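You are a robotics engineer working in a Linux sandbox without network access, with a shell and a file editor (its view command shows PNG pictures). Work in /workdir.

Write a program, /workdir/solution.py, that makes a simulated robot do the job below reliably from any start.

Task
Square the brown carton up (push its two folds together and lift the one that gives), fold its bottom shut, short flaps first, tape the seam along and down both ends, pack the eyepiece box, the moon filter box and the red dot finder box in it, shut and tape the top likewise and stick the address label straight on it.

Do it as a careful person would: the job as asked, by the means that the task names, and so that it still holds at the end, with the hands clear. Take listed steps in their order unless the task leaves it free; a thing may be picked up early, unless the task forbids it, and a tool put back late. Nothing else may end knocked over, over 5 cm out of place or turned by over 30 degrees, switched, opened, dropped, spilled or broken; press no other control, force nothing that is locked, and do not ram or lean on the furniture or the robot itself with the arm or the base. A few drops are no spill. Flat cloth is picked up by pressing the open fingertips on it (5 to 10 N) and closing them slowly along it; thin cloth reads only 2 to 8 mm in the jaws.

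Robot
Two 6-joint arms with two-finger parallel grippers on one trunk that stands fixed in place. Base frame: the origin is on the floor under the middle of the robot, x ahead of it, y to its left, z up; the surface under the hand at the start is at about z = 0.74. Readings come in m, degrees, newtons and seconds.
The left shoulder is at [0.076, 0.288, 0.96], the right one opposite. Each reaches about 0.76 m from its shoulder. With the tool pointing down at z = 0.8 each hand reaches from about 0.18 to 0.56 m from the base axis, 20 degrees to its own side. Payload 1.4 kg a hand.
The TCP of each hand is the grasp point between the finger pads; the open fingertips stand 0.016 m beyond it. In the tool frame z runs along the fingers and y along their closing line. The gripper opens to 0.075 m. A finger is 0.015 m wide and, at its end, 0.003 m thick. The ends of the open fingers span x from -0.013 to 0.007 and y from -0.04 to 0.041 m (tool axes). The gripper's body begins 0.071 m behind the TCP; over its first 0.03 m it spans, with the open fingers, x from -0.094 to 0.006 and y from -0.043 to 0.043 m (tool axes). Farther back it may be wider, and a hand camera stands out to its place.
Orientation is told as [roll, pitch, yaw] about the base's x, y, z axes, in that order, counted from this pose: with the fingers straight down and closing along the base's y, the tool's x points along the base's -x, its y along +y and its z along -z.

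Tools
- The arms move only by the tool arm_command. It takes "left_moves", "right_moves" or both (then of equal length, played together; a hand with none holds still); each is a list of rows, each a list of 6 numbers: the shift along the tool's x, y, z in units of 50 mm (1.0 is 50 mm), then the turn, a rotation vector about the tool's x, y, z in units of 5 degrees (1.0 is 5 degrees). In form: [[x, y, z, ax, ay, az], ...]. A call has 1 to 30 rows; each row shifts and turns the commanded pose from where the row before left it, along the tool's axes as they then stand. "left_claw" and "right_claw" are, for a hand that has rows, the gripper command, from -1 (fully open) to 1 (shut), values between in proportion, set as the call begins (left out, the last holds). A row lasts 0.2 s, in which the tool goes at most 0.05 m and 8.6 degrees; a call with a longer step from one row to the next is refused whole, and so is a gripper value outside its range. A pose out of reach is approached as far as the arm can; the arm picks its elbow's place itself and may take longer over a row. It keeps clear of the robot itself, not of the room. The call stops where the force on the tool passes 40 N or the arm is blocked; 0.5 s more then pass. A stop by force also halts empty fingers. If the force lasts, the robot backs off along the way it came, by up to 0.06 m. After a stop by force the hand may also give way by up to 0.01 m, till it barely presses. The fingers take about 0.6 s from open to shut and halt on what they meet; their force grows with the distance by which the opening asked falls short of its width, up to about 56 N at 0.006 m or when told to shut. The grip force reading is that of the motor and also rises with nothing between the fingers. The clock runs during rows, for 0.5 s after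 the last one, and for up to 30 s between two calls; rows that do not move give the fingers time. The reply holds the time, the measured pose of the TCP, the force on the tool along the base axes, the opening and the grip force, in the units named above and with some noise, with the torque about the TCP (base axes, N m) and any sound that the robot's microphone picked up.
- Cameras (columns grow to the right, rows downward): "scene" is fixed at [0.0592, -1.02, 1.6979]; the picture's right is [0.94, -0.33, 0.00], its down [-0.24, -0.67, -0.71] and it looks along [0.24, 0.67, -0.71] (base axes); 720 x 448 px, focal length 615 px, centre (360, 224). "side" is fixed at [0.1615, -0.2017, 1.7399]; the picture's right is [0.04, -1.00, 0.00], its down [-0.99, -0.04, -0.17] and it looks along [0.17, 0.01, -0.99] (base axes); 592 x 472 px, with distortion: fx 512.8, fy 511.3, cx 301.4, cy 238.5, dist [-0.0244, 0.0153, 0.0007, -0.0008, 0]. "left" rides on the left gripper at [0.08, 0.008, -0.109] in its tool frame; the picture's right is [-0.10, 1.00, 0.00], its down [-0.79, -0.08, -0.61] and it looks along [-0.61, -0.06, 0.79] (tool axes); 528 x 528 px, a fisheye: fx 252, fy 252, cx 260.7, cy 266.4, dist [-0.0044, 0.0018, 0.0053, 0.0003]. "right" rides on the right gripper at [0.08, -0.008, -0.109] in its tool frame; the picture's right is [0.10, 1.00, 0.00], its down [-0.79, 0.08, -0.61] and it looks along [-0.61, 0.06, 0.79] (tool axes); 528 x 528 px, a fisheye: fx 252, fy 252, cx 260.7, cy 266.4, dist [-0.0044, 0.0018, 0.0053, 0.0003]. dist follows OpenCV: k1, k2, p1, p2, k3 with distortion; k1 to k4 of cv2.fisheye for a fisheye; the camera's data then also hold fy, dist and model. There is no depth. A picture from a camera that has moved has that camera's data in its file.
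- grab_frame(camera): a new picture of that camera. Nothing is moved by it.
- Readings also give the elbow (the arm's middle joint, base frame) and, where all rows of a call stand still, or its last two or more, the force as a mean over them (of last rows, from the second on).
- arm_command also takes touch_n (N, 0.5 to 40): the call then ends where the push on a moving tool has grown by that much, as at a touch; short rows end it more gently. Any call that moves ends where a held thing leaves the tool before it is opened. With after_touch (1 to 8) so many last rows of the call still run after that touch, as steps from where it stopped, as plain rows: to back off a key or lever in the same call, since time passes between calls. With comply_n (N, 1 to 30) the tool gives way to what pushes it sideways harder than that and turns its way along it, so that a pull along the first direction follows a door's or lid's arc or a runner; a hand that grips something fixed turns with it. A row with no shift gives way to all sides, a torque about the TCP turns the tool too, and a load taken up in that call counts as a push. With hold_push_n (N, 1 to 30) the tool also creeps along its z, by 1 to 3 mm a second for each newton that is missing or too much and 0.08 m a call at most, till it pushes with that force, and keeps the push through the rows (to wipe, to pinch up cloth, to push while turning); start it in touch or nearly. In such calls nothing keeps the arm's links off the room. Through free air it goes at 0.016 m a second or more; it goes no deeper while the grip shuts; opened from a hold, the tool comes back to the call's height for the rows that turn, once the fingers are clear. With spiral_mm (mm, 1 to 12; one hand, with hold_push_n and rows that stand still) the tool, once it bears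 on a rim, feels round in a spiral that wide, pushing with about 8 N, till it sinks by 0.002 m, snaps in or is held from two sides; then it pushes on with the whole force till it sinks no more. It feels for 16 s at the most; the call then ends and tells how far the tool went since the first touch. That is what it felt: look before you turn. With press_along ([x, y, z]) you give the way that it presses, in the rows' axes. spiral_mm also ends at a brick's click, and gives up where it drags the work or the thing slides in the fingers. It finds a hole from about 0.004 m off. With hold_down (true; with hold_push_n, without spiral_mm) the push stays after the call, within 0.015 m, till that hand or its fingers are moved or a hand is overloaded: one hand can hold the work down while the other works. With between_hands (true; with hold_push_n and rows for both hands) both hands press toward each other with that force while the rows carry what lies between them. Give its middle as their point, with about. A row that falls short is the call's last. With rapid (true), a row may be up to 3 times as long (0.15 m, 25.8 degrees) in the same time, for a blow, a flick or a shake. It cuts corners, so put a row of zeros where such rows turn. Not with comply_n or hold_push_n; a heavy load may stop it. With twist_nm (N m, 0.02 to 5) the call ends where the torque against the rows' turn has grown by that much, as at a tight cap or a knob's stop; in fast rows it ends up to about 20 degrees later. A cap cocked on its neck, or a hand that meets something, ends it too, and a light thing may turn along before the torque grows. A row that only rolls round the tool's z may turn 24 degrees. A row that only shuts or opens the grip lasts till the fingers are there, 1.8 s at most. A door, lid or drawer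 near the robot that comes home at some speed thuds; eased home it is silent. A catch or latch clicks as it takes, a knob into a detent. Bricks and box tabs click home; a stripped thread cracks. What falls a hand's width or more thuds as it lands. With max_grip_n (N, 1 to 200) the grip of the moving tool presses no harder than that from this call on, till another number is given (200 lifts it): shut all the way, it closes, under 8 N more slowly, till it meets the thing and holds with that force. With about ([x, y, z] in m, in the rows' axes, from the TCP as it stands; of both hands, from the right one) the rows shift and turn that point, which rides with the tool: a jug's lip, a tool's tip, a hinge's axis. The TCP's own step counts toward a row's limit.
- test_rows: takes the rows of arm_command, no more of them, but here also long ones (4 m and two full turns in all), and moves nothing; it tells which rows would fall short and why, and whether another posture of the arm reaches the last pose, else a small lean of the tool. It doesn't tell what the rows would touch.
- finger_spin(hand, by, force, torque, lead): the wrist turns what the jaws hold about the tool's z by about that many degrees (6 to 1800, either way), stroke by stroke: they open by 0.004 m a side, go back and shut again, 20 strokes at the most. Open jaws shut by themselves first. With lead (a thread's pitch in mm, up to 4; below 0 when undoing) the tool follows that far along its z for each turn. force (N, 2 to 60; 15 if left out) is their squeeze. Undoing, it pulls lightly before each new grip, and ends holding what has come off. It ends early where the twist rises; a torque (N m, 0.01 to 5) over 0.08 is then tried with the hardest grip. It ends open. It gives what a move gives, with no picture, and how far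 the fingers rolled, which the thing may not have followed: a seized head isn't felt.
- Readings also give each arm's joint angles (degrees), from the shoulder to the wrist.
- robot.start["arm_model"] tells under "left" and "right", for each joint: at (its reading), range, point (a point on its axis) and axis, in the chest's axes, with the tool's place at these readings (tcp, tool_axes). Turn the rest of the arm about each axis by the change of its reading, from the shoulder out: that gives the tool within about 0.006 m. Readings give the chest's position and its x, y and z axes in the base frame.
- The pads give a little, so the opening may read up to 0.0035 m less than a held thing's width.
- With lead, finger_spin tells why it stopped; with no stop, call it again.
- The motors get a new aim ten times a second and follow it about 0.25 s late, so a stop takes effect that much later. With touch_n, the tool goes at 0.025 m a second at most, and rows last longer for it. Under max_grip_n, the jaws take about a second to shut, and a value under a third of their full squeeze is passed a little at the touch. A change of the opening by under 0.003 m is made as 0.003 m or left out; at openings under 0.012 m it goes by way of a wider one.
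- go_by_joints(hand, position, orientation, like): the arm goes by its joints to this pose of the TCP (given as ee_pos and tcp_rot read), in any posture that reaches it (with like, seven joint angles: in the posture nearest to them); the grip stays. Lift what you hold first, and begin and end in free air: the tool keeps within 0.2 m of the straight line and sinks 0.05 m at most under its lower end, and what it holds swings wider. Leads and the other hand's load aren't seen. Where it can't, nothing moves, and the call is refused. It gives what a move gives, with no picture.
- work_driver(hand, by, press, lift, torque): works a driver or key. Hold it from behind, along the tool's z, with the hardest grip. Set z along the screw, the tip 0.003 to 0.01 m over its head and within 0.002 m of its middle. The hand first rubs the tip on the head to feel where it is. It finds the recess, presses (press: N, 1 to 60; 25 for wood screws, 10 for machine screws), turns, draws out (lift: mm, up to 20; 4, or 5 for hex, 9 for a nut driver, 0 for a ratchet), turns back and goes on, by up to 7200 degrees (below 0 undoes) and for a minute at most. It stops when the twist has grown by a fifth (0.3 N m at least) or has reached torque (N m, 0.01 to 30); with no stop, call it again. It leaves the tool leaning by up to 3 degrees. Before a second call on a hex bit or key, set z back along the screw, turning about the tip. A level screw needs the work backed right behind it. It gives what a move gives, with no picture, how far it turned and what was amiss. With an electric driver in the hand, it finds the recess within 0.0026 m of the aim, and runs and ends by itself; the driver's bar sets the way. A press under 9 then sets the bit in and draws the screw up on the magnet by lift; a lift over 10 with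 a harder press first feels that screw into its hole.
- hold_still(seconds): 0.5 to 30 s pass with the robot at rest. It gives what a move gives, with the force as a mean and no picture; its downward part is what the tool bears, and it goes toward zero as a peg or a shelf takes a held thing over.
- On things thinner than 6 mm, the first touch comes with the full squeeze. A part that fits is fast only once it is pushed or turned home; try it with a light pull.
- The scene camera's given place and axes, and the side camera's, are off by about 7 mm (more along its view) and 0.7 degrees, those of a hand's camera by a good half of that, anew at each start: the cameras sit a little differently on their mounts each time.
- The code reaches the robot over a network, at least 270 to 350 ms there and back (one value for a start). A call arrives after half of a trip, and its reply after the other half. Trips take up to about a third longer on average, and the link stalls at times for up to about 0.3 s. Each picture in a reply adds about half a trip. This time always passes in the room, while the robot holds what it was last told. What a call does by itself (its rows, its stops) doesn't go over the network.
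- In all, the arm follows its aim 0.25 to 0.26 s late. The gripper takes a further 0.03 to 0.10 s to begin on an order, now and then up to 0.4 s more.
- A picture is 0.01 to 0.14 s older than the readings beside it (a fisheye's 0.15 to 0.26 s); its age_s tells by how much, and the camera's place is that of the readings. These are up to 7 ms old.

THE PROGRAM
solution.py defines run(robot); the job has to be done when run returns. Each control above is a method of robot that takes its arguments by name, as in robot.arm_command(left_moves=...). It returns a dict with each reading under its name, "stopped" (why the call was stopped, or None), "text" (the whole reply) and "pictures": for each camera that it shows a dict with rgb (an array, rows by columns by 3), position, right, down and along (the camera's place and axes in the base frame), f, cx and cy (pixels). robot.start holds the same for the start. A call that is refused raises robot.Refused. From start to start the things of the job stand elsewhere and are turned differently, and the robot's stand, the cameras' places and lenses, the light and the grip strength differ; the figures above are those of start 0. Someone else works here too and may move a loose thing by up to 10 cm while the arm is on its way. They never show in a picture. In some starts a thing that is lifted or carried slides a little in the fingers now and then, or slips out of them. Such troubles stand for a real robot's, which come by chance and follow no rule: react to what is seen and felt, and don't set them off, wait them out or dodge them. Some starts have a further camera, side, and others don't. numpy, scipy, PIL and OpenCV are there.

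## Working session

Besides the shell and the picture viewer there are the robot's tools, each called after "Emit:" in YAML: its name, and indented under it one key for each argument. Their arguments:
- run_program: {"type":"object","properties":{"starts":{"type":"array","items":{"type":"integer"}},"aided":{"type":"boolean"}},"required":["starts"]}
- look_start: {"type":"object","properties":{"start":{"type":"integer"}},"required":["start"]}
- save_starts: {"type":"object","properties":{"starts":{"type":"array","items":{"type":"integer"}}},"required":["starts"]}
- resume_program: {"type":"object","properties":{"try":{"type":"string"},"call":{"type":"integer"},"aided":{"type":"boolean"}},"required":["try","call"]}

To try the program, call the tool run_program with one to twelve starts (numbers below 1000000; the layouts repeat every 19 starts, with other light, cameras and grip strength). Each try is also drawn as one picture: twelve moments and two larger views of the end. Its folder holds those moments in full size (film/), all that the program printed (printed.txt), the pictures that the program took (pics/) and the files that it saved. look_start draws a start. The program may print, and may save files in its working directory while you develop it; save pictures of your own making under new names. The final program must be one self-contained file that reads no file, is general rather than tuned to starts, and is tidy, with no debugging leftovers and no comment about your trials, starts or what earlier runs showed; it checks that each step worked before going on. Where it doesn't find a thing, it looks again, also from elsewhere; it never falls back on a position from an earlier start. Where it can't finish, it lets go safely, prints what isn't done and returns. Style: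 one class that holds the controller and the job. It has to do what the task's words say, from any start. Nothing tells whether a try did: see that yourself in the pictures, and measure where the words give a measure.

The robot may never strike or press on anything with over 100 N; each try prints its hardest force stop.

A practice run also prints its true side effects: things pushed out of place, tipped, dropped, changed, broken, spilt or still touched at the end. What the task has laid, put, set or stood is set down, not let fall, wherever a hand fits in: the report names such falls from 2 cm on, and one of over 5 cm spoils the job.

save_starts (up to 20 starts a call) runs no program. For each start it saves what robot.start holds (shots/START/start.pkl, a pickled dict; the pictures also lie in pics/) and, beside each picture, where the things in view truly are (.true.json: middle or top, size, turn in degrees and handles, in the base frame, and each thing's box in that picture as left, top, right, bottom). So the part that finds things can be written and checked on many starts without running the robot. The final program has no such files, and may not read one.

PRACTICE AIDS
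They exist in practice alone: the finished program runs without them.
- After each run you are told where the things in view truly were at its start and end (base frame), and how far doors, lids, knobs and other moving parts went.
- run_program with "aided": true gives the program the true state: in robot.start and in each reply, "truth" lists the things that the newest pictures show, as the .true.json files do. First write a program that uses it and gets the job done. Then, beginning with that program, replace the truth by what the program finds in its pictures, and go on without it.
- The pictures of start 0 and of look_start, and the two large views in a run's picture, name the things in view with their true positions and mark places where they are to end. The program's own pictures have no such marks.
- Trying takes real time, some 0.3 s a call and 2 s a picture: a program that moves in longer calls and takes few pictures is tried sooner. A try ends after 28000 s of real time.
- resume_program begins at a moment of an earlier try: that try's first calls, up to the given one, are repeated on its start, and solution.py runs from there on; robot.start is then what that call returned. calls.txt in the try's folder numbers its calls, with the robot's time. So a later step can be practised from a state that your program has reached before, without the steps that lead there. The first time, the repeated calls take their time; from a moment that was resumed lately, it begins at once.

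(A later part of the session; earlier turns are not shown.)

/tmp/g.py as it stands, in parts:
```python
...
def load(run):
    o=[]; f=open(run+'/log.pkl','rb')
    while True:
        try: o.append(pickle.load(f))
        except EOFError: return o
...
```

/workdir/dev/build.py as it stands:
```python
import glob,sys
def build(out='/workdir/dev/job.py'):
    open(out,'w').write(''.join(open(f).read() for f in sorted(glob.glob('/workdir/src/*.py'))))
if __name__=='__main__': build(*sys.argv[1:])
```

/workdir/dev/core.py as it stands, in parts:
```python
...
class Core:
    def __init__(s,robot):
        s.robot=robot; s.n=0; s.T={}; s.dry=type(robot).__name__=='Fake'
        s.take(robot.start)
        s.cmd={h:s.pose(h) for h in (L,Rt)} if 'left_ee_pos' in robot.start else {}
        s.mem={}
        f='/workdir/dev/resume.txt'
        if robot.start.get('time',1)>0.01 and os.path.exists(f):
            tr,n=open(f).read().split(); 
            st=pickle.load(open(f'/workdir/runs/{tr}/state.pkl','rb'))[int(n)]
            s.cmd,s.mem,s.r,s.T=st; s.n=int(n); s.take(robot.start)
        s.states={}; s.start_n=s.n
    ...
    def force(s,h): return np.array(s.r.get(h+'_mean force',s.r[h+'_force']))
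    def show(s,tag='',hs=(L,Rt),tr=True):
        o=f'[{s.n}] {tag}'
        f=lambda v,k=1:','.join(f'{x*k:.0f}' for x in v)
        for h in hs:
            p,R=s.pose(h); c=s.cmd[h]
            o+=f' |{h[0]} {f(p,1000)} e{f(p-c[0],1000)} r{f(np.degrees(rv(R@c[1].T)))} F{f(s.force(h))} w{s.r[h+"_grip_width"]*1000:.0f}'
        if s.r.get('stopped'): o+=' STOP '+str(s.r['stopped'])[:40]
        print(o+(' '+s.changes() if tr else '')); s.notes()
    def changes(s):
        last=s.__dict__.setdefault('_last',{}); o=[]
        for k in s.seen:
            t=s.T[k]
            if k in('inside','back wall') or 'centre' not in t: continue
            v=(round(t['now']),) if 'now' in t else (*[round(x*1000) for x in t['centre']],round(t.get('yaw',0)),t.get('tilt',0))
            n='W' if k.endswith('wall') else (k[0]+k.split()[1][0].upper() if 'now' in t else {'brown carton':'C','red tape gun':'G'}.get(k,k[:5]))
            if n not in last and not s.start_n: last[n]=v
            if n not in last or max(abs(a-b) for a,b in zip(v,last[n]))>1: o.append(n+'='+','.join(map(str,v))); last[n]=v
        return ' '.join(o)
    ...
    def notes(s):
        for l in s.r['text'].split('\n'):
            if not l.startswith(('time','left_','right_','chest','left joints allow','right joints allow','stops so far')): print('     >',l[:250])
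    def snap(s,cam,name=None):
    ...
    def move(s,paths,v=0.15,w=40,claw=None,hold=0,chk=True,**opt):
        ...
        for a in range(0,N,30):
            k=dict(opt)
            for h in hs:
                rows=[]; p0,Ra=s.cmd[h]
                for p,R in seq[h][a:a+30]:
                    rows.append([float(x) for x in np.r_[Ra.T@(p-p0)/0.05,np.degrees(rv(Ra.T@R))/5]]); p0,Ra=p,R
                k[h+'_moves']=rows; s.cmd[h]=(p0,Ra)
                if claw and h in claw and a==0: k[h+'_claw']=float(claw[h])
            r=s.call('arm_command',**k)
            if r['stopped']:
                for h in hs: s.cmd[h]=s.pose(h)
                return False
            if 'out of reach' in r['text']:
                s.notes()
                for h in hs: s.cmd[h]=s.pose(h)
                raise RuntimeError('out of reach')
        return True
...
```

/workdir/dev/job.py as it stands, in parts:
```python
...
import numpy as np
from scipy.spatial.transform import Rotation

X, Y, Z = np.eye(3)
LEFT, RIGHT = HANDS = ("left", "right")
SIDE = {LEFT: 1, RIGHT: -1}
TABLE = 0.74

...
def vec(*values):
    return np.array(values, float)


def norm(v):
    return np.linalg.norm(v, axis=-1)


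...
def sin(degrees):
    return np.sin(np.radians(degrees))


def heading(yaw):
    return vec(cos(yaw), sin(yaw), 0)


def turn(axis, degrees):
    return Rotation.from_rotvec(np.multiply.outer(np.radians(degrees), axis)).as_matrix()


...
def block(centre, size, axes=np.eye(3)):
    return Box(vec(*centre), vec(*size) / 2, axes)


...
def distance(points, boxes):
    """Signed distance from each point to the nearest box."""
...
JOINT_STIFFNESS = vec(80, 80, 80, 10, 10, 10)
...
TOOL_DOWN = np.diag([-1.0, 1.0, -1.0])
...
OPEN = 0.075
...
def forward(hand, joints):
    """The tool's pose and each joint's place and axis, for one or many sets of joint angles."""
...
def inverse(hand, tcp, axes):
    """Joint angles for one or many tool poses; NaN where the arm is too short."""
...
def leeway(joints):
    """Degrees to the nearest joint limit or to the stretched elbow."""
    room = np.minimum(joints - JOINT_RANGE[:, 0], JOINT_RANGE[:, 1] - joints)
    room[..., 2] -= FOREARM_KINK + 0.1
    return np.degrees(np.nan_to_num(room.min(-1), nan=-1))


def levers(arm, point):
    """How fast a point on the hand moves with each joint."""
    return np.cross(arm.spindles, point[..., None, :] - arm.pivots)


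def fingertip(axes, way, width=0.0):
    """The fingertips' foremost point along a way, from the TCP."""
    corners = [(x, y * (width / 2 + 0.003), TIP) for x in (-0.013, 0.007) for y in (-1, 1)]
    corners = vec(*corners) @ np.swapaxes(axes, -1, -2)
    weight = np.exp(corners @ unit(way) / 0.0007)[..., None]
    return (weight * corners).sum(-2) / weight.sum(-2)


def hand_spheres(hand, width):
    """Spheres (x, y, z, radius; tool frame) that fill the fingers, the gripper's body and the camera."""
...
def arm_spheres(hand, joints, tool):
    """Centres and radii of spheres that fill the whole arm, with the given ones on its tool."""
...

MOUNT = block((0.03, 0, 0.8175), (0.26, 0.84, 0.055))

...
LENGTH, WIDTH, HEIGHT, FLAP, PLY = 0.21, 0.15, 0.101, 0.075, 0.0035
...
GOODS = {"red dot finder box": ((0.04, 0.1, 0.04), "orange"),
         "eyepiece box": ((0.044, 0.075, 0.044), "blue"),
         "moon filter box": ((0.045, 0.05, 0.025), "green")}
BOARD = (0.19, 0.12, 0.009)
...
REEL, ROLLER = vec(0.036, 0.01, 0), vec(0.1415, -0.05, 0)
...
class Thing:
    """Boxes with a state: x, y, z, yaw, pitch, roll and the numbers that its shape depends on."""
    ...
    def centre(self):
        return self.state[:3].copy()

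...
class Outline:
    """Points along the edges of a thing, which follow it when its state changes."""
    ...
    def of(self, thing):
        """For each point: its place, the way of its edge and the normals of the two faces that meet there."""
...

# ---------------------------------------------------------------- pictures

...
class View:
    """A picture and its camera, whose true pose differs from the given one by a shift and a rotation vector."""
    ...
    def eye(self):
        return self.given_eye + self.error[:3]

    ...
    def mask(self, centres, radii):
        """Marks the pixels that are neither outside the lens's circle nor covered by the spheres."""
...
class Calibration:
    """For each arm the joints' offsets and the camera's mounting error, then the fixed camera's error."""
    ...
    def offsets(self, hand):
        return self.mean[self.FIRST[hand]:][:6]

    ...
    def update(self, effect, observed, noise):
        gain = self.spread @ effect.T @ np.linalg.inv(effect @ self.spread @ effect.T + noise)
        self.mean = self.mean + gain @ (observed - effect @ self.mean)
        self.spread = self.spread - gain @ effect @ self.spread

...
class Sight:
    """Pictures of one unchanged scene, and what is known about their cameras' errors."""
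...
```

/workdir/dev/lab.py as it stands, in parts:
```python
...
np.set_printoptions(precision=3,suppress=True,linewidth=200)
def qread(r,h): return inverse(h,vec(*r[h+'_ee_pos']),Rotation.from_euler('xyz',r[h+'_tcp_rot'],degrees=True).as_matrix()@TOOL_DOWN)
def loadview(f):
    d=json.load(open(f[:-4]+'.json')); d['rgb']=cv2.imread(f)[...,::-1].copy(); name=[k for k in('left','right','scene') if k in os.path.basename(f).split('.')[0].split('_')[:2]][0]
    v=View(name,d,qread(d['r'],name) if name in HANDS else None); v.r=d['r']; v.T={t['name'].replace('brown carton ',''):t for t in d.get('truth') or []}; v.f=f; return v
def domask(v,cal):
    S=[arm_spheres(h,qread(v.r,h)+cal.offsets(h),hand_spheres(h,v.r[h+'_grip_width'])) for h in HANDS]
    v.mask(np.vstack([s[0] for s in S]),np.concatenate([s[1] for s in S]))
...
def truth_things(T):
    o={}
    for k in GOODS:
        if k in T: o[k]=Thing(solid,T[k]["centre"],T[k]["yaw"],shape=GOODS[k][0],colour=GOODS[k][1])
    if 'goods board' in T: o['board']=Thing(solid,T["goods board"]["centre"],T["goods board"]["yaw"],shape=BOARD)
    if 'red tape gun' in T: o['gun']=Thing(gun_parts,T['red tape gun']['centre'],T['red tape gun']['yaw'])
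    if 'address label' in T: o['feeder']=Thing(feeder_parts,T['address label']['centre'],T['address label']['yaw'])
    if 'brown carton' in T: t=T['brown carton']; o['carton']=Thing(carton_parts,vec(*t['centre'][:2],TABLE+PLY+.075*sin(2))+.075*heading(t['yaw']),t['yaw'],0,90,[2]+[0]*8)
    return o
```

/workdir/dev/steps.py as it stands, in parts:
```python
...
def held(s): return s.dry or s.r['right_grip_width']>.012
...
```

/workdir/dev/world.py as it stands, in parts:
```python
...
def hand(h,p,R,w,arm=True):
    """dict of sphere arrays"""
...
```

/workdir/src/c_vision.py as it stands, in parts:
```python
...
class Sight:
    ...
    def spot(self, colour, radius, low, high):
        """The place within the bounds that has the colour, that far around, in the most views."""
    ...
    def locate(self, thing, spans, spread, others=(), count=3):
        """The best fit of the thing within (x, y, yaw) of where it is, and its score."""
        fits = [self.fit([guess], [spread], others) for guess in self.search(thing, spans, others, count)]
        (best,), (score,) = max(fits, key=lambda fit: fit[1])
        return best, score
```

```bash
cd /workdir; cat > src/d_planning.py <<'E'


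# ---------------------------------------------------------------- planning

ZERO = np.zeros(3)
JOINT_TRAVEL = vec(0.45, 0.4, 0.3, 0.33, 0.33, 0.3)
FEASIBLE = 30

# The point to be at. With a way, the fingertips lead along it; work holds the boxes of the thing being worked on.
Step = namedtuple("Step", "point way force twist work", defaults=(None, ZERO, np.eye(3), ()))


def orientations(step, spins):
    """Orientations of the tool, evenly spread between straight down and level."""
    return np.concatenate([turn(heading(azimuth), lean) @ turn(Z, np.arange(0, 360, 360 / spins)) @ TOOL_DOWN
                           for lean in np.arange(0, 89, step)
                           for azimuth in np.linspace(0, 360, max(1, int(360 * sin(lean) / step)), endpoint=False)])


ANY = orientations(9, 24)


def apart(axes, other):
    """The angle between orientations."""
    return np.degrees(np.arccos(np.clip(((axes * other).sum((-1, -2)) - 1) / 2, -1, 1)))


def between_spheres(own, other):
    """For each of the own spheres the gap to the nearest of the others."""
    (a, own_radii), (b, other_radii) = own, other
    a, b = np.float32(a), np.float32(b)
    squares = (a * a).sum(-1)[..., None] + (b * b).sum(-1)[..., None, :] - 2 * a @ np.swapaxes(b, -1, -2)
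    return (np.sqrt(np.abs(squares)) - np.float32(other_radii)).min(-1) - own_radii


class Hand:
    """A hand with its opening and what it holds: a thing, given in the tool's frame, of some weight."""

    def __init__(self, name, calibration, width=0.0, held=None, weight=0.0):
        self.name, self.calibration, self.width, self.held, self.weight = name, calibration, width, held, weight
        self.tool = hand_spheres(name, width)
        if held:
            points = Outline(held, 0.03).of(held)[:, 0]
            self.tool = np.vstack([self.tool, np.c_[points, np.full(len(points), 0.002)]])

    def set(self, width, held=None, weight=0.0):
        return Hand(self.name, self.calibration, width, held, weight)

    def spheres(self, joints):
        return arm_spheres(self.name, joints, self.tool)

    def order(self, joints):
        """The readings to ask for, so that the joints truly stand so under the load."""
        if self.held:
            arm = forward(self.name, joints)
            joints = joints + levers(arm, arm.tcp + arm.axes @ self.held.centre) @ Z * self.weight / JOINT_STIFFNESS
        return joints - self.calibration.offsets(self.name)


class Reach:
    """A hand that is to pass through steps, in one of the orientations offered, with a point of its tool."""

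    def __init__(self, hand, steps, offered, dislike=0, at=ZERO, berth=0.012):
        self.hand, self.steps, self.offered, self.at, self.berth = hand, steps, offered, at, berth
        self.dislike = dislike + np.zeros(len(offered))
        self.axes, self.bias, self.cost = None, ZERO, np.inf

    def working_point(self, step, axes):
        return axes @ self.at if step.way is None else fingertip(axes, step.way, self.hand.width)

    def joints(self, step, axes=None):
        """The joint angles at the step, and those from which the soft joints give way to them under its force."""
        axes, point = step.twist @ (self.axes if axes is None else axes), step.point + self.bias
        joints = inverse(self.hand.name, point - self.working_point(step, axes), axes)
        return joints, joints + levers(forward(self.hand.name, joints), point) @ step.force / JOINT_STIFFNESS

    def strain(self):
        """What each orientation costs by dislike, by nearness to the joints' limits and by giving way."""
        cost, fit = np.full(len(self.offered), np.inf), np.flatnonzero(self.dislike < FEASIBLE)
        room, lag = np.full(len(fit), 90.0), np.zeros(len(fit))
        for step in self.steps:
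            joints, pushing = self.joints(step, self.offered[fit])
            order = self.hand.order(pushing)
            room = np.minimum(room, np.minimum(leeway(self.hand.order(joints)), leeway(order) + 3))
            lag = np.maximum(lag, norm(forward(self.hand.name, order).tcp - forward(self.hand.name, joints).tcp))
            fit, room, lag = fit[room > 4], room[room > 4], lag[room > 4]
        cost[fit] = self.dislike[fit] + (np.maximum(18 - room, 0) / 6) ** 2 + (np.maximum(lag - 0.085, 0) / 0.012) ** 2
        return cost

    def crowding(self, axes, boxes, others):
        """By how much the hand comes too near to the boxes, the work and the other arm, for each orientation."""
        worst = np.zeros(len(axes))
        for i in range(max(len(places) for places in [self.steps] + others)):
            step = self.steps[min(i, len(self.steps) - 1)]
            centres, radii = spheres = self.hand.spheres(self.joints(step, axes)[0])
            berth = np.clip(0.13 * norm(centres - step.point) - 0.003, -0.003, self.berth)
            lack = berth + radii - distance(centres, boxes + list(step.work))
            for places in others:
                lack = np.maximum(lack, self.berth - between_spheres(spheres, places[min(i, len(places) - 1)]))
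            worst = np.maximum(worst, lack.max(-1))
        return worst

    def choose(self, strain, boxes, others):
        order, best = np.argsort(strain), (FEASIBLE, None)
        for chunk in np.split(order, [8, 32, *range(96, len(order), 128)]):
            chunk = chunk[strain[chunk] < best[0] - 0.05]
            if len(chunk):
                cost = strain[chunk] + (self.crowding(self.offered[chunk], boxes, others) / 0.003) ** 2
                best = min(best, (cost.min(), self.offered[chunk[cost.argmin()]]), key=lambda pair: pair[0])
        return best


def plan(reaches, boxes, parked=()):
    """Gives each reach its orientation and returns the cost, which is infinite if they cannot be done."""
    strains, least = {reach: reach.strain() for reach in reaches}, np.inf
    for order in itertools.permutations(reaches):
        others, choices = [[spheres] for spheres in parked], {}
        for reach in order:
            cost, axes = reach.choose(strains[reach], boxes, others)
            if axes is None:
                break
            choices[reach] = cost, axes
            others.append([reach.hand.spheres(reach.joints(step, axes)[0]) for step in reach.steps])
        if not choices:
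            break
        if len(choices) == len(reaches) and sum(cost for cost, _ in choices.values()) < least:
            least = sum(cost for cost, _ in choices.values())
            for reach in reaches:
                reach.cost, reach.axes = choices[reach]
    return least


def resampled(path, count):
    lengths = np.r_[0, np.cumsum(norm(np.diff(path, axis=0) * JOINT_TRAVEL) + 1e-9)]
    return np.transpose([np.interp(np.linspace(0, lengths[-1], count), lengths, joint) for joint in np.transpose(path)])


def route(hand, start, goal, boxes, other, berth):
    """Joint angles that lead the hand through free air from start to goal, or None."""
    def gaps(joints):
        centres, radii = spheres = hand.spheres(joints)
        return centres, np.minimum(distance(centres, boxes) - radii, between_spheres(spheres, other))

    def free(joints):
        centres, gap = gaps(joints)
        needed = np.min([0.1 * norm(centres - place) + room - 0.004 for place, room in ends], 0)
        return (gap > np.minimum(needed, berth)).all(-1)

    ends, nodes, chance = [gaps(start), gaps(goal)], [], np.random.default_rng(0)
    for arm in (forward(hand.name, start), forward(hand.name, goal)):
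        for back, up in ((0.04, 0), (0.09, 0), (0, 0.05), (0, 0.11), (0, 0.18), (0.05, 0.05), (0.07, 0.12)):
            nodes.append(inverse(hand.name, arm.tcp - back * arm.axes[:, 2] + up * Z, arm.axes))
    high = [nodes[3], nodes[10], start, goal, inverse(hand.name, vec(0.3, 0.3 * SIDE[hand.name], 1.05), TOOL_DOWN)]
    high = np.array([node for node in high if np.isfinite(node).all()])
    scatter = chance.dirichlet(np.full(len(high), 0.5), 120) @ high + chance.normal(0, 0.2, (120, 6))
    nodes = np.vstack([nodes, scatter])
    nodes = nodes[leeway(hand.order(nodes)) > 3]
    nodes = np.vstack([start, goal, nodes[free(nodes)][:60]])
    lengths, checked = norm((nodes[:, None] - nodes) * JOINT_TRAVEL) + 0.03, set()
    while len(checked) < 400:
        before, path = dijkstra(lengths, indices=1, return_predecessors=True)[1], [0]
        if before[0] < 0:
            break
        while path[-1] != 1:
            path.append(before[path[-1]])
        for edge in zip(path, path[1:]):
            if edge not in checked:
                checked.add(edge)
                if not free(np.linspace(*nodes[list(edge)], int(lengths[edge] / 0.018) + 2)).all():
                    lengths[edge] = lengths[edge[::-1]] = np.inf
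                    break
        else:
            return nodes[path]
    return None
E
cat > src/e_control.py <<'E'


# ---------------------------------------------------------------- the controller and the job

FAST, STEADY, GENTLE = 0.24, 0.1, 0.05
JOINT_FRICTION = np.radians([0.22, 0.55, 0.55, 0.45, 0.4, 0.4])
SURVEY = (((0.33, 0.2, 1.02), (0, -10, 0)), ((0.42, 0.25, 0.96), (0, 0, 0)), ((0.4, 0.15, 1.0), (-40, -20, 0)),
          ((0.38, 0.1, 1.0), (-30, -15, 20)), ((0.4, 0.1, 1.0), (-85, -45, 0)))


class Unfinished(Exception):
    """A step that could not be done."""


class Job:
    def __init__(self, robot):
        self.robot, self.reading = robot, robot.start
        self.calibration = Calibration()
        self.hands = {name: Hand(name, self.calibration, OPEN) for name in HANDS}
        self.aim = {name: self.read_joints(name) for name in HANDS}
        self.play = {name: np.zeros(6) for name in HANDS}
        self.things = {"table": Thing(table_parts, (0.15, 0, TABLE))}
        self.scene_eye = vec(*robot.start["pictures"]["scene"]["position"])

    # ------------------------------------------------------------ moving

    def call(self, control, **arguments):
        try:
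            self.reading = getattr(self.robot, control)(**arguments)
        except self.robot.Refused as refusal:
            raise Unfinished(f"the robot refused {control}: {refusal}") from refusal
        return self.reading

    def read_joints(self, name):
        axes = Rotation.from_euler("xyz", self.reading[f"{name}_tcp_rot"], degrees=True).as_matrix() @ TOOL_DOWN
        return inverse(name, vec(*self.reading[f"{name}_ee_pos"]), axes)

    def joints(self, name):
        return self.read_joints(name) + self.calibration.offsets(name)

    def arm(self, name):
        return forward(name, self.joints(name))

    def spheres(self, name):
        return self.hands[name].spheres(self.joints(name))

    def boxes(self, *but):
        return [MOUNT] + [box for name, thing in self.things.items() if name not in but for box in thing.boxes]

    def move(self, paths, speed=FAST, rest=0, **options):
        """Leads the tools straight from one set of joint angles to the next. Returns whether nothing stopped them."""
        poses, aims = {}, {}
        for name, path in paths.items():
            aims[name] = [self.aim[name]]
            for order in self.hands[name].order(np.array(path)):
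                change = order - aims[name][-1] + self.play[name]
                self.play[name] = np.clip(self.play[name] + 2 * change, -JOINT_FRICTION, JOINT_FRICTION)
                aims[name].append(order + self.play[name])
            if not np.isfinite(aims[name]).all():
                raise Unfinished(f"a place is out of the {name} hand's reach")
            poses[name] = forward(name, np.array(aims[name]))
        spin = min(42, 15 + 150 * speed)
        times = np.max([np.maximum(norm(np.diff(arm.tcp, axis=0)) / speed, apart(arm.axes[1:], arm.axes[:-1]) / spin)
                        for arm in poses.values()], 0)
        times = np.r_[0, np.cumsum(times + 1e-6)]
        ticks = np.r_[np.linspace(0, times[-1], int(times[-1] / 0.2) + 2), [times[-1]] * rest]
        rows = {}
        for name, arm in poses.items():
            tcp, axes = interp1d(times, arm.tcp, axis=0)(ticks), Slerp(times, Rotation.from_matrix(arm.axes))(ticks)
            rows[name] = np.hstack([axes[:-1].inv().apply(np.diff(tcp, axis=0)) / 0.05,
                                    (axes[:-1].inv() * axes[1:]).as_rotvec(degrees=True) / 5])
            self.aim[name] = aims[name][-1]
        for first in range(0, len(ticks) - 1, 30):
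            moves = {f"{name}_moves": rows[name][first:first + 30].tolist() for name in paths}
            claws = {f"{name}_claw": 1 if self.hands[name].held else 1 - 2 * self.hands[name].width / OPEN for name in paths}
            reply = self.call("arm_command", **moves, **claws, **options)
            if reply["stopped"] or "out of reach" in reply["text"]:
                self.aim.update({name: self.read_joints(name) for name in (HANDS if reply["stopped"] else paths)})
                return False
        return True

    def routes(self, goals):
        """Moves that bring the hands to their goals through free air: together if they can, else one by one."""
        boxes = self.boxes()
        for berth, order in itertools.product((0.025, 0.008), itertools.permutations(goals)):
            now, paths = {name: self.joints(name) for name in HANDS}, {}
            for name in order:
                other = OTHER[name]
                path = route(self.hands[name], now[name], goals[name], boxes, self.hands[other].spheres(now[other]), berth)
                if path is None:
                    break
                paths[name], now[name] = resampled(path, 30), goals[name]
            else:
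                if len(paths) == 2:
                    gaps = between_spheres(*(self.hands[name].spheres(path) for name, path in paths.items())).min(1)
                    if gaps.min() > min(0.03, gaps[0] - 0.003, gaps[-1] - 0.003):
                        return [paths]
                return [{name: path} for name, path in paths.items()]
        raise Unfinished("no free way was found for the hands")

    def travel(self, goals, rest=0):
        for _ in range(3):
            if all(self.move({name: path[1:] for name, path in paths.items()}, rest=rest) for paths in self.routes(goals)):
                return
        raise Unfinished("the hands were stopped on their way")

    def plan(self, *reaches, but=(), beside=False):
        """Plans the reaches among all things but the named ones and, if asked, beside the other hand as it stands."""
        parked = [self.spheres(OTHER[reaches[0].hand.name])] if beside else []
        return plan(reaches, self.boxes(*but), parked)

    def begin(self, *reaches):
        """Brings the hands of planned reaches to their first steps."""
        if any(reach.axes is None for reach in reaches):
            raise Unfinished("the hands cannot get at the work")
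        self.hands.update({reach.hand.name: reach.hand for reach in reaches})
        self.travel({reach.hand.name: reach.joints(reach.steps[0])[0] for reach in reaches})

    def where(self, reach, step):
        """Where the point is that the hand is to bring to the step."""
        arm = self.arm(reach.hand.name)
        return arm.tcp + reach.working_point(step, arm.axes)

    def follow(self, steps, speed=GENTLE, gain=0.0, rest=0, **options):
        """Takes each reach through its steps; with a gain, makes up for that share of the miss from then on."""
        done = self.move({reach.hand.name: [reach.joints(step)[1] for step in path] for reach, path in steps.items()},
                         speed, rest, **options)
        for reach, path in steps.items():
            reach.bias = np.clip(reach.bias + gain * (path[-1].point - self.where(reach, path[-1])), -0.03, 0.03)
        return done

    def settle(self, steps, speed=GENTLE, within=0.0025):
        """Brings each reach exactly to its step in free air."""
        for _ in range(3):
            self.follow({reach: [step] for reach, step in steps.items()}, speed, gain=0.8)
            if all(norm(step.point - self.where(reach, step)) < within for reach, step in steps.items()):
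                return

    # ------------------------------------------------------------ looking

    def view(self, camera, reply=None):
        reply = reply or self.call("grab_frame", camera=camera)
        view = View(camera, reply["pictures"][camera], self.read_joints(camera) if camera in HANDS else None)
        view.readings = {name: (self.hands[name], self.read_joints(name)) for name in HANDS}
        return view

    def sight(self, views):
        sight = Sight(views, self.calibration)
        for view in sight.views:
            spheres = [hand.spheres(joints + self.calibration.offsets(name)) for name, (hand, joints) in view.readings.items()]
            view.mask(*(np.concatenate(column) for column in zip(*spheres)))
        return sight

    def survey(self):
        """Looks at the table from several places, finds all things and calibrates the arms by what they saw."""
        views = []
        for (x, y, z), (yaw, pitch, roll) in SURVEY:
            self.travel({name: inverse(name, vec(x, (y + 0.07) * side - 0.07, z), turn(Z, side * yaw) @ turn(Y, pitch)
                                       @ turn(X, side * roll) @ TOOL_DOWN) - 0 for name, side in SIDE.items()}, rest=1)
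            views += [self.view(name) for name in HANDS]
        views.append(self.view("scene"))
        return views
E
python - <<'E'
import re
s=open('/workdir/src/a_geometry.py').read()
s=s.replace("from scipy.spatial.transform import Rotation\n","from scipy.interpolate import interp1d\nfrom scipy.sparse.csgraph import dijkstra\nfrom scipy.spatial.transform import Rotation, Slerp\n")
s=s.replace("SIDE = {LEFT: 1, RIGHT: -1}\n","SIDE, OTHER = {LEFT: 1, RIGHT: -1}, {LEFT: RIGHT, RIGHT: LEFT}\n")
s=s.replace("MOUNT = block((0.03, 0, 0.8175), (0.26, 0.84, 0.055))","MOUNT = block((0.03, 0, 0.8175), (0.284, 0.864, 0.079))")
open('/workdir/src/a_geometry.py','w').write(s)
E
cat > dev/devjob.py <<'E'
"""Development wrapper: logging, saved views, checkpoints."""
import sys, os, pickle, time, json
sys.path.insert(0,'/workdir/dev')
from job import *
np.set_printoptions(precision=3,suppress=True,linewidth=200)
def mm(v,k=1000): return ','.join(f'{x*k:.0f}' for x in np.ravel(v))
class Dev(Job):
    def __init__(s,robot):
        s.fake=type(robot).__name__=='Fake'; s.n=0; s.T={}; s.last={}; s.t0=time.process_time(); s.w0=time.time(); s.stage=None
        s.resumed=robot.start.get('time',1)>0.01 and os.path.exists('/workdir/dev/resume.txt')
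        if s.resumed:
            tr,n=open('/workdir/dev/resume.txt').read().split(); s.__dict__.update(pickle.load(open(f'/workdir/runs/{tr}/state{n}.pkl','rb'))); s.robot=robot; s.last={}
            s.fake=type(robot).__name__=='Fake'; s.t0=time.process_time(); s.w0=time.time()
            if 'left_ee_pos' in robot.start: s.reading=robot.start
        else: super().__init__(robot)
        s.take(s.reading); s.changes()
    def take(s,r):
        s.seen=[]
        for t in r.get('truth') or []: k=t['name'].replace('brown carton ',''); s.T[k]=t; s.seen.append(k)
    def call(s,control,**k):
        r=super().call(control,**k); s.n+=1; s.take(r)
        if not s.fake:
            with open('log.pkl','ab') as f: pickle.dump((s.n,control,dict(s.aim),{k:v for k,v in r.items() if k!='pictures'}),f)
            if control=='arm_command':
                s.note(s.state(),False)
                for l in r['text'].split('\n'):
                    if not l.startswith(('time','left_','right_','chest','left joints allow','right joints allow','stops so far')): s.note('     > '+l[:200],'rip' not in l)
        return r
    def note(s,txt,show=True):
        if show and not getattr(s,'quiet',0): print(txt)
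        if not s.fake:
            with open('trace.txt','a') as f: f.write(txt+'\n')
    def state(s):
        o=f'[{s.n}] {s.reading["time"]:.0f} {sys._getframe(4).f_code.co_name[:6]}'
        for h in HANDS:
            a=s.arm(h); e=forward(h,s.read_joints(h)).tcp-forward(h,s.aim[h]).tcp
            o+=f' |{h[0]} {mm(a.tcp)} e{mm(e)} F{mm(s.reading[h+"_force"],1)} w{s.reading[h+"_grip_width"]*1000:.0f}'
        return o+' '+s.changes()
    def changes(s):
        o=[]
        for k in s.seen:
            t=s.T[k]
            if k in('inside','back wall') or 'centre' not in t: continue
            v=(round(t['now']),) if 'now' in t else (*[round(x*1000) for x in t['centre']],round(t.get('yaw',0)),t.get('tilt',0))
            n='W' if k.endswith('wall') else (k[0]+k.split()[1][0].upper() if 'now' in t else {'brown carton':'C','red tape gun':'G'}.get(k,k[:5]))
            key=n if n=='W' else k
            if key not in s.last: s.last[key]=v
            if max(abs(a-b) for a,b in zip(v,s.last[key]))>1: o.append(n+'='+','.join(map(str,v))); s.last[key]=v
        return ' '.join(o)
    def view(s,camera,reply=None):
        v=super().view(camera,reply)
        if not s.fake:
            os.makedirs('my',exist_ok=True); p=dict((reply or s.reading)['pictures'][camera]); cv2.imwrite(f'my/{s.n:03d}_{camera}.png',p.pop('rgb')[...,::-1])
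            pickle.dump((p,v.joints,v.readings,{k:s.T[k] for k in s.seen},s.things),open(f'my/{s.n:03d}_{camera}.pkl','wb'))
        return v
    def mark(s,stage):
        s.stage=stage; s.note(f'== {s.n} {stage} t={s.reading["time"]:.0f} cpu={time.process_time()-s.t0:.0f} wall={time.time()-s.w0:.0f}')
        if not s.fake: pickle.dump({k:({a:b for a,b in v.items() if a!='pictures'} if k=='reading' else v) for k,v in s.__dict__.items() if k!='robot'},open(f'state{s.n}.pkl','wb'))
E
cat > solution.py <<'E'
import sys; sys.path.insert(0,'/workdir/dev')
from devjob import *
def run(robot):
    j=Dev(robot); j.survey(); j.mark('surveyed')
E
python dev/build.py; cat > dev/fake.py <<'E'
"""Kinematic stand-in for the robot."""
import sys,pickle,glob,json; sys.path.insert(0,'/workdir/dev')
from job import *
class Fake:
    class Refused(Exception): pass
    def __init__(s,n):
        s.start=pickle.load(open(f'/workdir/shots/{n%19}/start.pkl','rb')); s.pics=s.start['pictures']; s.r=dict(s.start); s.rows=0; s.calls=0
        s.P={h:(vec(*s.r[h+'_ee_pos']),Rotation.from_euler('xyz',s.r[h+'_tcp_rot'],degrees=True).as_matrix()@TOOL_DOWN) for h in HANDS}
    def rep(s):
        r=dict(s.r); r['pictures']={}; r['stopped']=None; r['text']=''
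        for h,(p,R) in s.P.items(): r[h+'_ee_pos']=list(p); r[h+'_tcp_rot']=list(Rotation.from_matrix(R@TOOL_DOWN).as_euler('xyz',degrees=True))
        return r
    def arm_command(s,**k):
        for h in HANDS:
            rows=k.get(h+'_moves',[]); assert len(rows)<=30
            for row in rows:
                p,R=s.P[h]; row=np.array(row); m=3 if k.get('rapid') else 1; assert norm(row[:3])<=1.0001*m and norm(row[3:])*5<=8.6*m,row
                s.P[h]=(p+R@row[:3]*.05,R@Rotation.from_rotvec(np.radians(row[3:]*5)).as_matrix())
            if h+'_claw' in k: assert -1<=k[h+'_claw']<=1; s.r[h+'_grip_width']=(1-k[h+'_claw'])*OPEN/2
        s.r['time']+=0.85+0.2*max(len(k.get(h+'_moves',[])) for h in s.P); s.calls+=1
        return s.rep()
    def hold_still(s,seconds): s.r['time']+=seconds; return s.rep()
    def grab_frame(s,camera): s.r['time']+=.5; r=s.rep(); r['pictures']={camera:s.pics[camera]}; return r
E
python - <<'E'
import sys; sys.path.insert(0,'/workdir/dev')
from fake import *; from devjob import *
for n in range(19):
    j=Dev(Fake(n)); j.survey(); j.mark('x')
E
```

```text
== 16 x t=16 cpu=0 wall=0
== 16 x t=16 cpu=0 wall=0
== 16 x t=17 cpu=0 wall=0
== 16 x t=17 cpu=0 wall=0
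== 16 x t=17 cpu=0 wall=0
== 16 x t=16 cpu=0 wall=0
== 16 x t=16 cpu=0 wall=0
== 16 x t=17 cpu=0 wall=0
== 16 x t=17 cpu=0 wall=0
== 16 x t=16 cpu=0 wall=0
== 16 x t=16 cpu=0 wall=0
== 16 x t=17 cpu=0 wall=0
== 16 x t=17 cpu=0 wall=0
== 16 x t=16 cpu=0 wall=0
== 16 x t=17 cpu=0 wall=0
== 16 x t=16 cpu=0 wall=0
== 16 x t=17 cpu=0 wall=0
== 16 x t=16 cpu=0 wall=0
== 16 x t=16 cpu=0 wall=0
```

```bash
cd /workdir; cat > /tmp/h.py <<'E'
import sys; sys.path.insert(0,'/workdir/dev')
from lab import *
SP=[.01,.01,0,5]; out={}; ims=[]
G={4:(.46,-.439,0),5:(.458,-.504,6),2:(.39,-.428,-5),18:(.394,-.478,1),7:(.561,-.511,-1),9:(.437,-.472,-3),15:(.358,-.502,7)}
for n in range(19):
    T={}
    for f in glob.glob(f'shots/{n}/pics/*.true.json'):
        for t in json.load(open(f))['things']: T[t['name']]=t
    r=pickle.load(open(f'shots/{n}/start.pkl','rb')); cal=Calibration(); vs=[]
    for k in('scene','left','right'):
        v=View(k,r['pictures'][k],qread(r,k) if k in HANDS else None); v.r=r; vs.append(v)
    s=sight(vs[:1],cal); o=truth_things(T)
    if 'carton' not in o: o['carton']=s.locate(Thing(carton_parts,(.48,-.2,TABLE+PLY+.0026),-90,0,90,[2]+[0]*8),(.1,.1,20),SP)[0]
    for k,(size,col) in GOODS.items():
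        if k not in o: z=TABLE+BOARD[2]+size[2]/2; p=s.spot(col,.02,(.15,-.3,z),(.65,.5,z)); o[k]=s.locate(Thing(solid,p,0,shape=size,colour=col),(.016,.016,90),SP,count=2)[0]; print(n,'vis',k)
    if 'board' not in o: o['board']=Thing(solid,(*o['moon filter box'].centre[:2],TABLE+BOARD[2]/2),o['eyepiece box'].yaw,shape=BOARD)
    s.fit(list(o.values()),[[.001,.001,0,1]]*len(o),keep=True,reaches=(10,8,6,4))
    sg,sc=s.locate(Thing(sign_parts,(.65,-.15,TABLE),0,colour='white'),(.15,.2,0),[.01,.01,0,0],count=1); o['sign']=sg
    if n in G: o['gun']=Thing(gun_parts,(*G[n][:2],.769),G[n][2]); gs=1
    else:
        p=s.spot('red',.03,(sg.centre[0]-.2,-.56,.795),(.7,-.38,.795)); o['gun'],gs=s.locate(Thing(gun_parts,p-REEL-.026*Z,0,colour='red'),(.024,.024,6),[.01,.01,0,2],count=2)
    o['table']=Thing(table_parts,(sg.centre[0]-.385,0,TABLE)); out[n]=o
    print(n,'sign',sg.centre[:2],round(sc,2),'gun',o['gun'].state[[0,1,3]],round(gs,2),'carton',o['carton'].state[[0,1,3]],'rel',o['gun'].centre[:2]-sg.centre[:2])
pickle.dump(out,open('dev/layouts.pkl','wb'))
E
python /tmp/h.py
```

```text
0 sign [ 0.608 -0.255] 0.48 gun [ 0.403 -0.501 -3.502] 0.65 carton [  0.357  -0.268 -67.   ] rel [-0.205 -0.246]
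1 sign [ 0.7   -0.172] 0.71 gun [ 0.527 -0.507 -6.276] 0.44 carton [  0.426  -0.282 -77.   ] rel [-0.173 -0.335]
2 sign [ 0.601 -0.064] 0.34 gun [ 0.39  -0.428 -5.   ] 1 carton [  0.366  -0.119 -88.   ] rel [-0.211 -0.364]
3 sign [ 0.609 -0.098] 0.59 gun [ 0.407 -0.392 -0.792] 0.57 carton [  0.39   -0.145 -90.   ] rel [-0.202 -0.294]
4 sign [ 0.648 -0.136] 0.72 gun [ 0.46  -0.439  0.   ] 1 carton [  0.44   -0.195 -90.   ] rel [-0.188 -0.303]
5 sign [ 0.655 -0.2  ] 0.46 gun [ 0.458 -0.504  6.   ] 1 carton [  0.429  -0.223 -72.   ] rel [-0.197 -0.304]
6 sign [ 0.595 -0.187] 0.74 gun [ 0.408 -0.488 -0.154] 0.59 carton [  0.39   -0.245 -90.   ] rel [-0.186 -0.3  ]
7 sign [ 0.757 -0.16 ] 0.62 gun [ 0.561 -0.511 -1.   ] 1 carton [  0.516  -0.171 -75.   ] rel [-0.196 -0.351]
8 sign [ 0.641 -0.193] 0.66 gun [ 0.456 -0.488 -5.91 ] 0.69 carton [  0.44   -0.245 -90.   ] rel [-0.185 -0.295]
9 sign [ 0.719 -0.186] 0.41 gun [ 0.437 -0.472 -3.   ] 1 carton [  0.398  -0.224 -79.   ] rel [-0.282 -0.286]
10 sign [ 0.658 -0.185] 0.76 gun [ 0.473 -0.481 -5.693] 0.46 carton [  0.492  -0.219 -97.295] rel [-0.185 -0.296]
11 sign [ 0.701 -0.018] 0.35 gun [ 0.441 -0.594 -6.   ] 0.0 carton [  0.521  -0.152 -93.639] rel [-0.26  -0.576]
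12 sign [ 0.65  -0.084] 0.79 gun [ 0.451 -0.406 -4.312] 0.65 carton [  0.387  -0.18  -74.   ] rel [-0.199 -0.322]
13 sign [ 0.652 -0.184] 0.8 gun [ 0.461 -0.487  0.059] 0.67 carton [  0.44   -0.245 -90.   ] rel [-0.191 -0.302]
14 sign [ 0.54  -0.139] 0.76 gun [ 0.355 -0.434 -6.105] 0.66 carton [  0.34   -0.195 -90.   ] rel [-0.185 -0.296]
15 sign [ 0.555 -0.201] 0.67 gun [ 0.358 -0.502  7.   ] 1 carton [  0.296  -0.247 -90.   ] rel [-0.197 -0.301]
16 sign [ 0.648 -0.115] 0.8 gun [ 0.455 -0.418 -6.941] 0.7 carton [  0.433  -0.185 -84.   ] rel [-0.193 -0.303]
17 sign [ 0.608 -0.185] 0.76 gun [ 0.407 -0.491  0.07 ] 0.63 carton [  0.39   -0.245 -90.   ] rel [-0.201 -0.306]
18 sign [ 0.69  -0.087] 0.35 gun [ 0.394 -0.478  1.   ] 1 carton [  0.361  -0.206 -64.   ] rel [-0.296 -0.391]
```

```bash
cd /workdir; python - <<'E'
import sys; sys.path.insert(0,'/workdir/dev')
from job import *; import pickle
L=pickle.load(open('dev/layouts.pkl','rb'))
L[11]['gun']=Thing(gun_parts,(.51,-.44,.769),0)
for n,p in {2:(.59,-.10),9:(.64,-.17),11:(.70,-.12),18:(.59,-.15)}.items(): L[n]['sign']=Thing(sign_parts,(*p,TABLE)); L[n]['table']=Thing(table_parts,(p[0]-.385,0,TABLE))
pickle.dump(L,open('dev/layouts.pkl','wb'))
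E
cat runs/012_start4/solution.py; cut -c1-170 runs/012_start4/printed.txt; cat runs/042_start4/solution.py | head -12;  cut -c1-170 runs/042_start4/printed.txt | head -8
```

```text
import sys; sys.path.insert(0,'/workdir/dev')
from core import *
def run(robot):
    s=Core(robot); s.changes()
    def fr():
        t=s.T['brown carton']; c=V(*t['centre'][:2],0.74); yaw=t['yaw']
        ex=rot(Z,yaw)@X; return c-0.105*ex,c+0.255*ex,ex,rot(Z,yaw+90)
    A,C,ex,Ry=fr(); R=Ry@rot(Y,-10)@DOWN
    pl=A+0.06*ex+0.01*Z; pr=C-0.06*ex+0.012*Z
    Q=nat(L,pl,30)
    s.move({L:[tcp(pl+0.09*Z,Q),tcp(pl+0.02*Z,Q)],Rt:[tcp(pr+0.09*Z,R),tcp(pr+0.02*Z,R)]},claw={L:1,Rt:1})
    s.move({L:[tcp(pl-0.005*Z,Q)],Rt:[tcp(pr-0.005*Z,R)]},v=0.03)
    d=V(-0.03,0.07,0); F=-6*Z
    s.move({L:[loaded(L,*tcp(pl,Q),F)],Rt:[loaded(Rt,*tcp(pr,R),F)]},v=0.05); s.show('press')
    F=F+3*unit(d)
    s.move({L:[loaded(L,*tcp(pl+d,Q),F)],Rt:[loaded(Rt,*tcp(pr+d,R),F)]},v=0.06); s.show('drag')
    s.move({L:[tcp(pl+d,Q),tcp(pl+d+0.03*Z,Q)],Rt:[tcp(pr+d,R),tcp(pr+d+0.03*Z,R)]},v=0.1); s.show('off')
    s.snap(Rt); s.snap(L); s.snap('scene')
    s.mark()
[3] press |l 437,-70,768 e22,-21,32 r-5,-5,0 F1,-1,5 w0 |r 440,-315,768 e14,-0,12 r-0,-3,-0 F1,1,5 w0 
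[4] drag |l 407,-6,766 e35,-44,33 r-9,-8,-1 F1,-4,6 w0 |r 412,-249,768 e23,-14,11 r-3,-5,-0 F2,-2,6 w0 C=411,-63,742,-89,0
[5] off |l 399,1,785 e-5,0,-9 r0,1,-0 F-0,1,-1 w0 |r 402,-248,790 e-6,-3,-7 r-1,1,0 F-1,-0,-1 w0 
== mark 8 t=11.4 
import sys; sys.path.insert(0,'/workdir/dev')
from steps import *
import world
def run(robot):
    s=Core(robot); s.changes()
    c,u=s.upright()
    slide(s,c,psi_of(u),V(.41,-.15),138,.875); s.mark()
    c,u=s.upright(); c[2]=0
    if s.dry: c=V(.41,-.15,0); u=dirv(138)
    n=np.cross(u,Z); print(c,psi_of(u))
    s.to(L,V(.33,.10,1.02),down(-30,-15))
    get_gun(s,V(.46,-.439,.769),np.eye(3)); world.ROLLER[:]=(.1455,-.0355,0)
[161] sq |l 386,4,883 e1,10,-3 r1,0,1 F-2,2,1 w0 |r 348,-224,884 e-1,-6,-0 r-1,0,-1 F-2,-2,2 w0 fT=1
[162] slid |l 315,-68,883 e-6,17,-9 r3,1,-0 F-2,3,-0 w0 |r 485,-234,887 e12,-15,0 r-2,-3,-2 F1,-2,0 w0 C=362,-193,868,-44,90 fB=50
== mark 164 t=331.6 
[ 0.416 -0.139  0.   ] 137.4567280733915
[175] staged |r 434,-538,848 e-6,2,-9 r0,1,-0 F-0,1,-0 w51 C=364,-195,866,-43,90 G=479,-461,769,54,0 yello=613,-598,743,0,0 red l=613,-723,743,0,0 fB=48 yello=728,-566,74
[182] gun |l 331,100,1021 e1,0,1 r-0,-0,0 F-1,0,-2 w0 |r 595,-300,1092 e-3,-4,-28 r2,6,-2 F-1,0,-5 w22 C=344,-181,866,-46,90 G=602,-312,1041,140,89
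== mark 182 t=371.6 
[185] hold |l 376,-104,954 e0,0,0 r0,0,0 F1,0,3 w68 STOP stopped in row 18 (left hand): the arm w bB=68 fB=70 G=595,-312,1024,149,87
```

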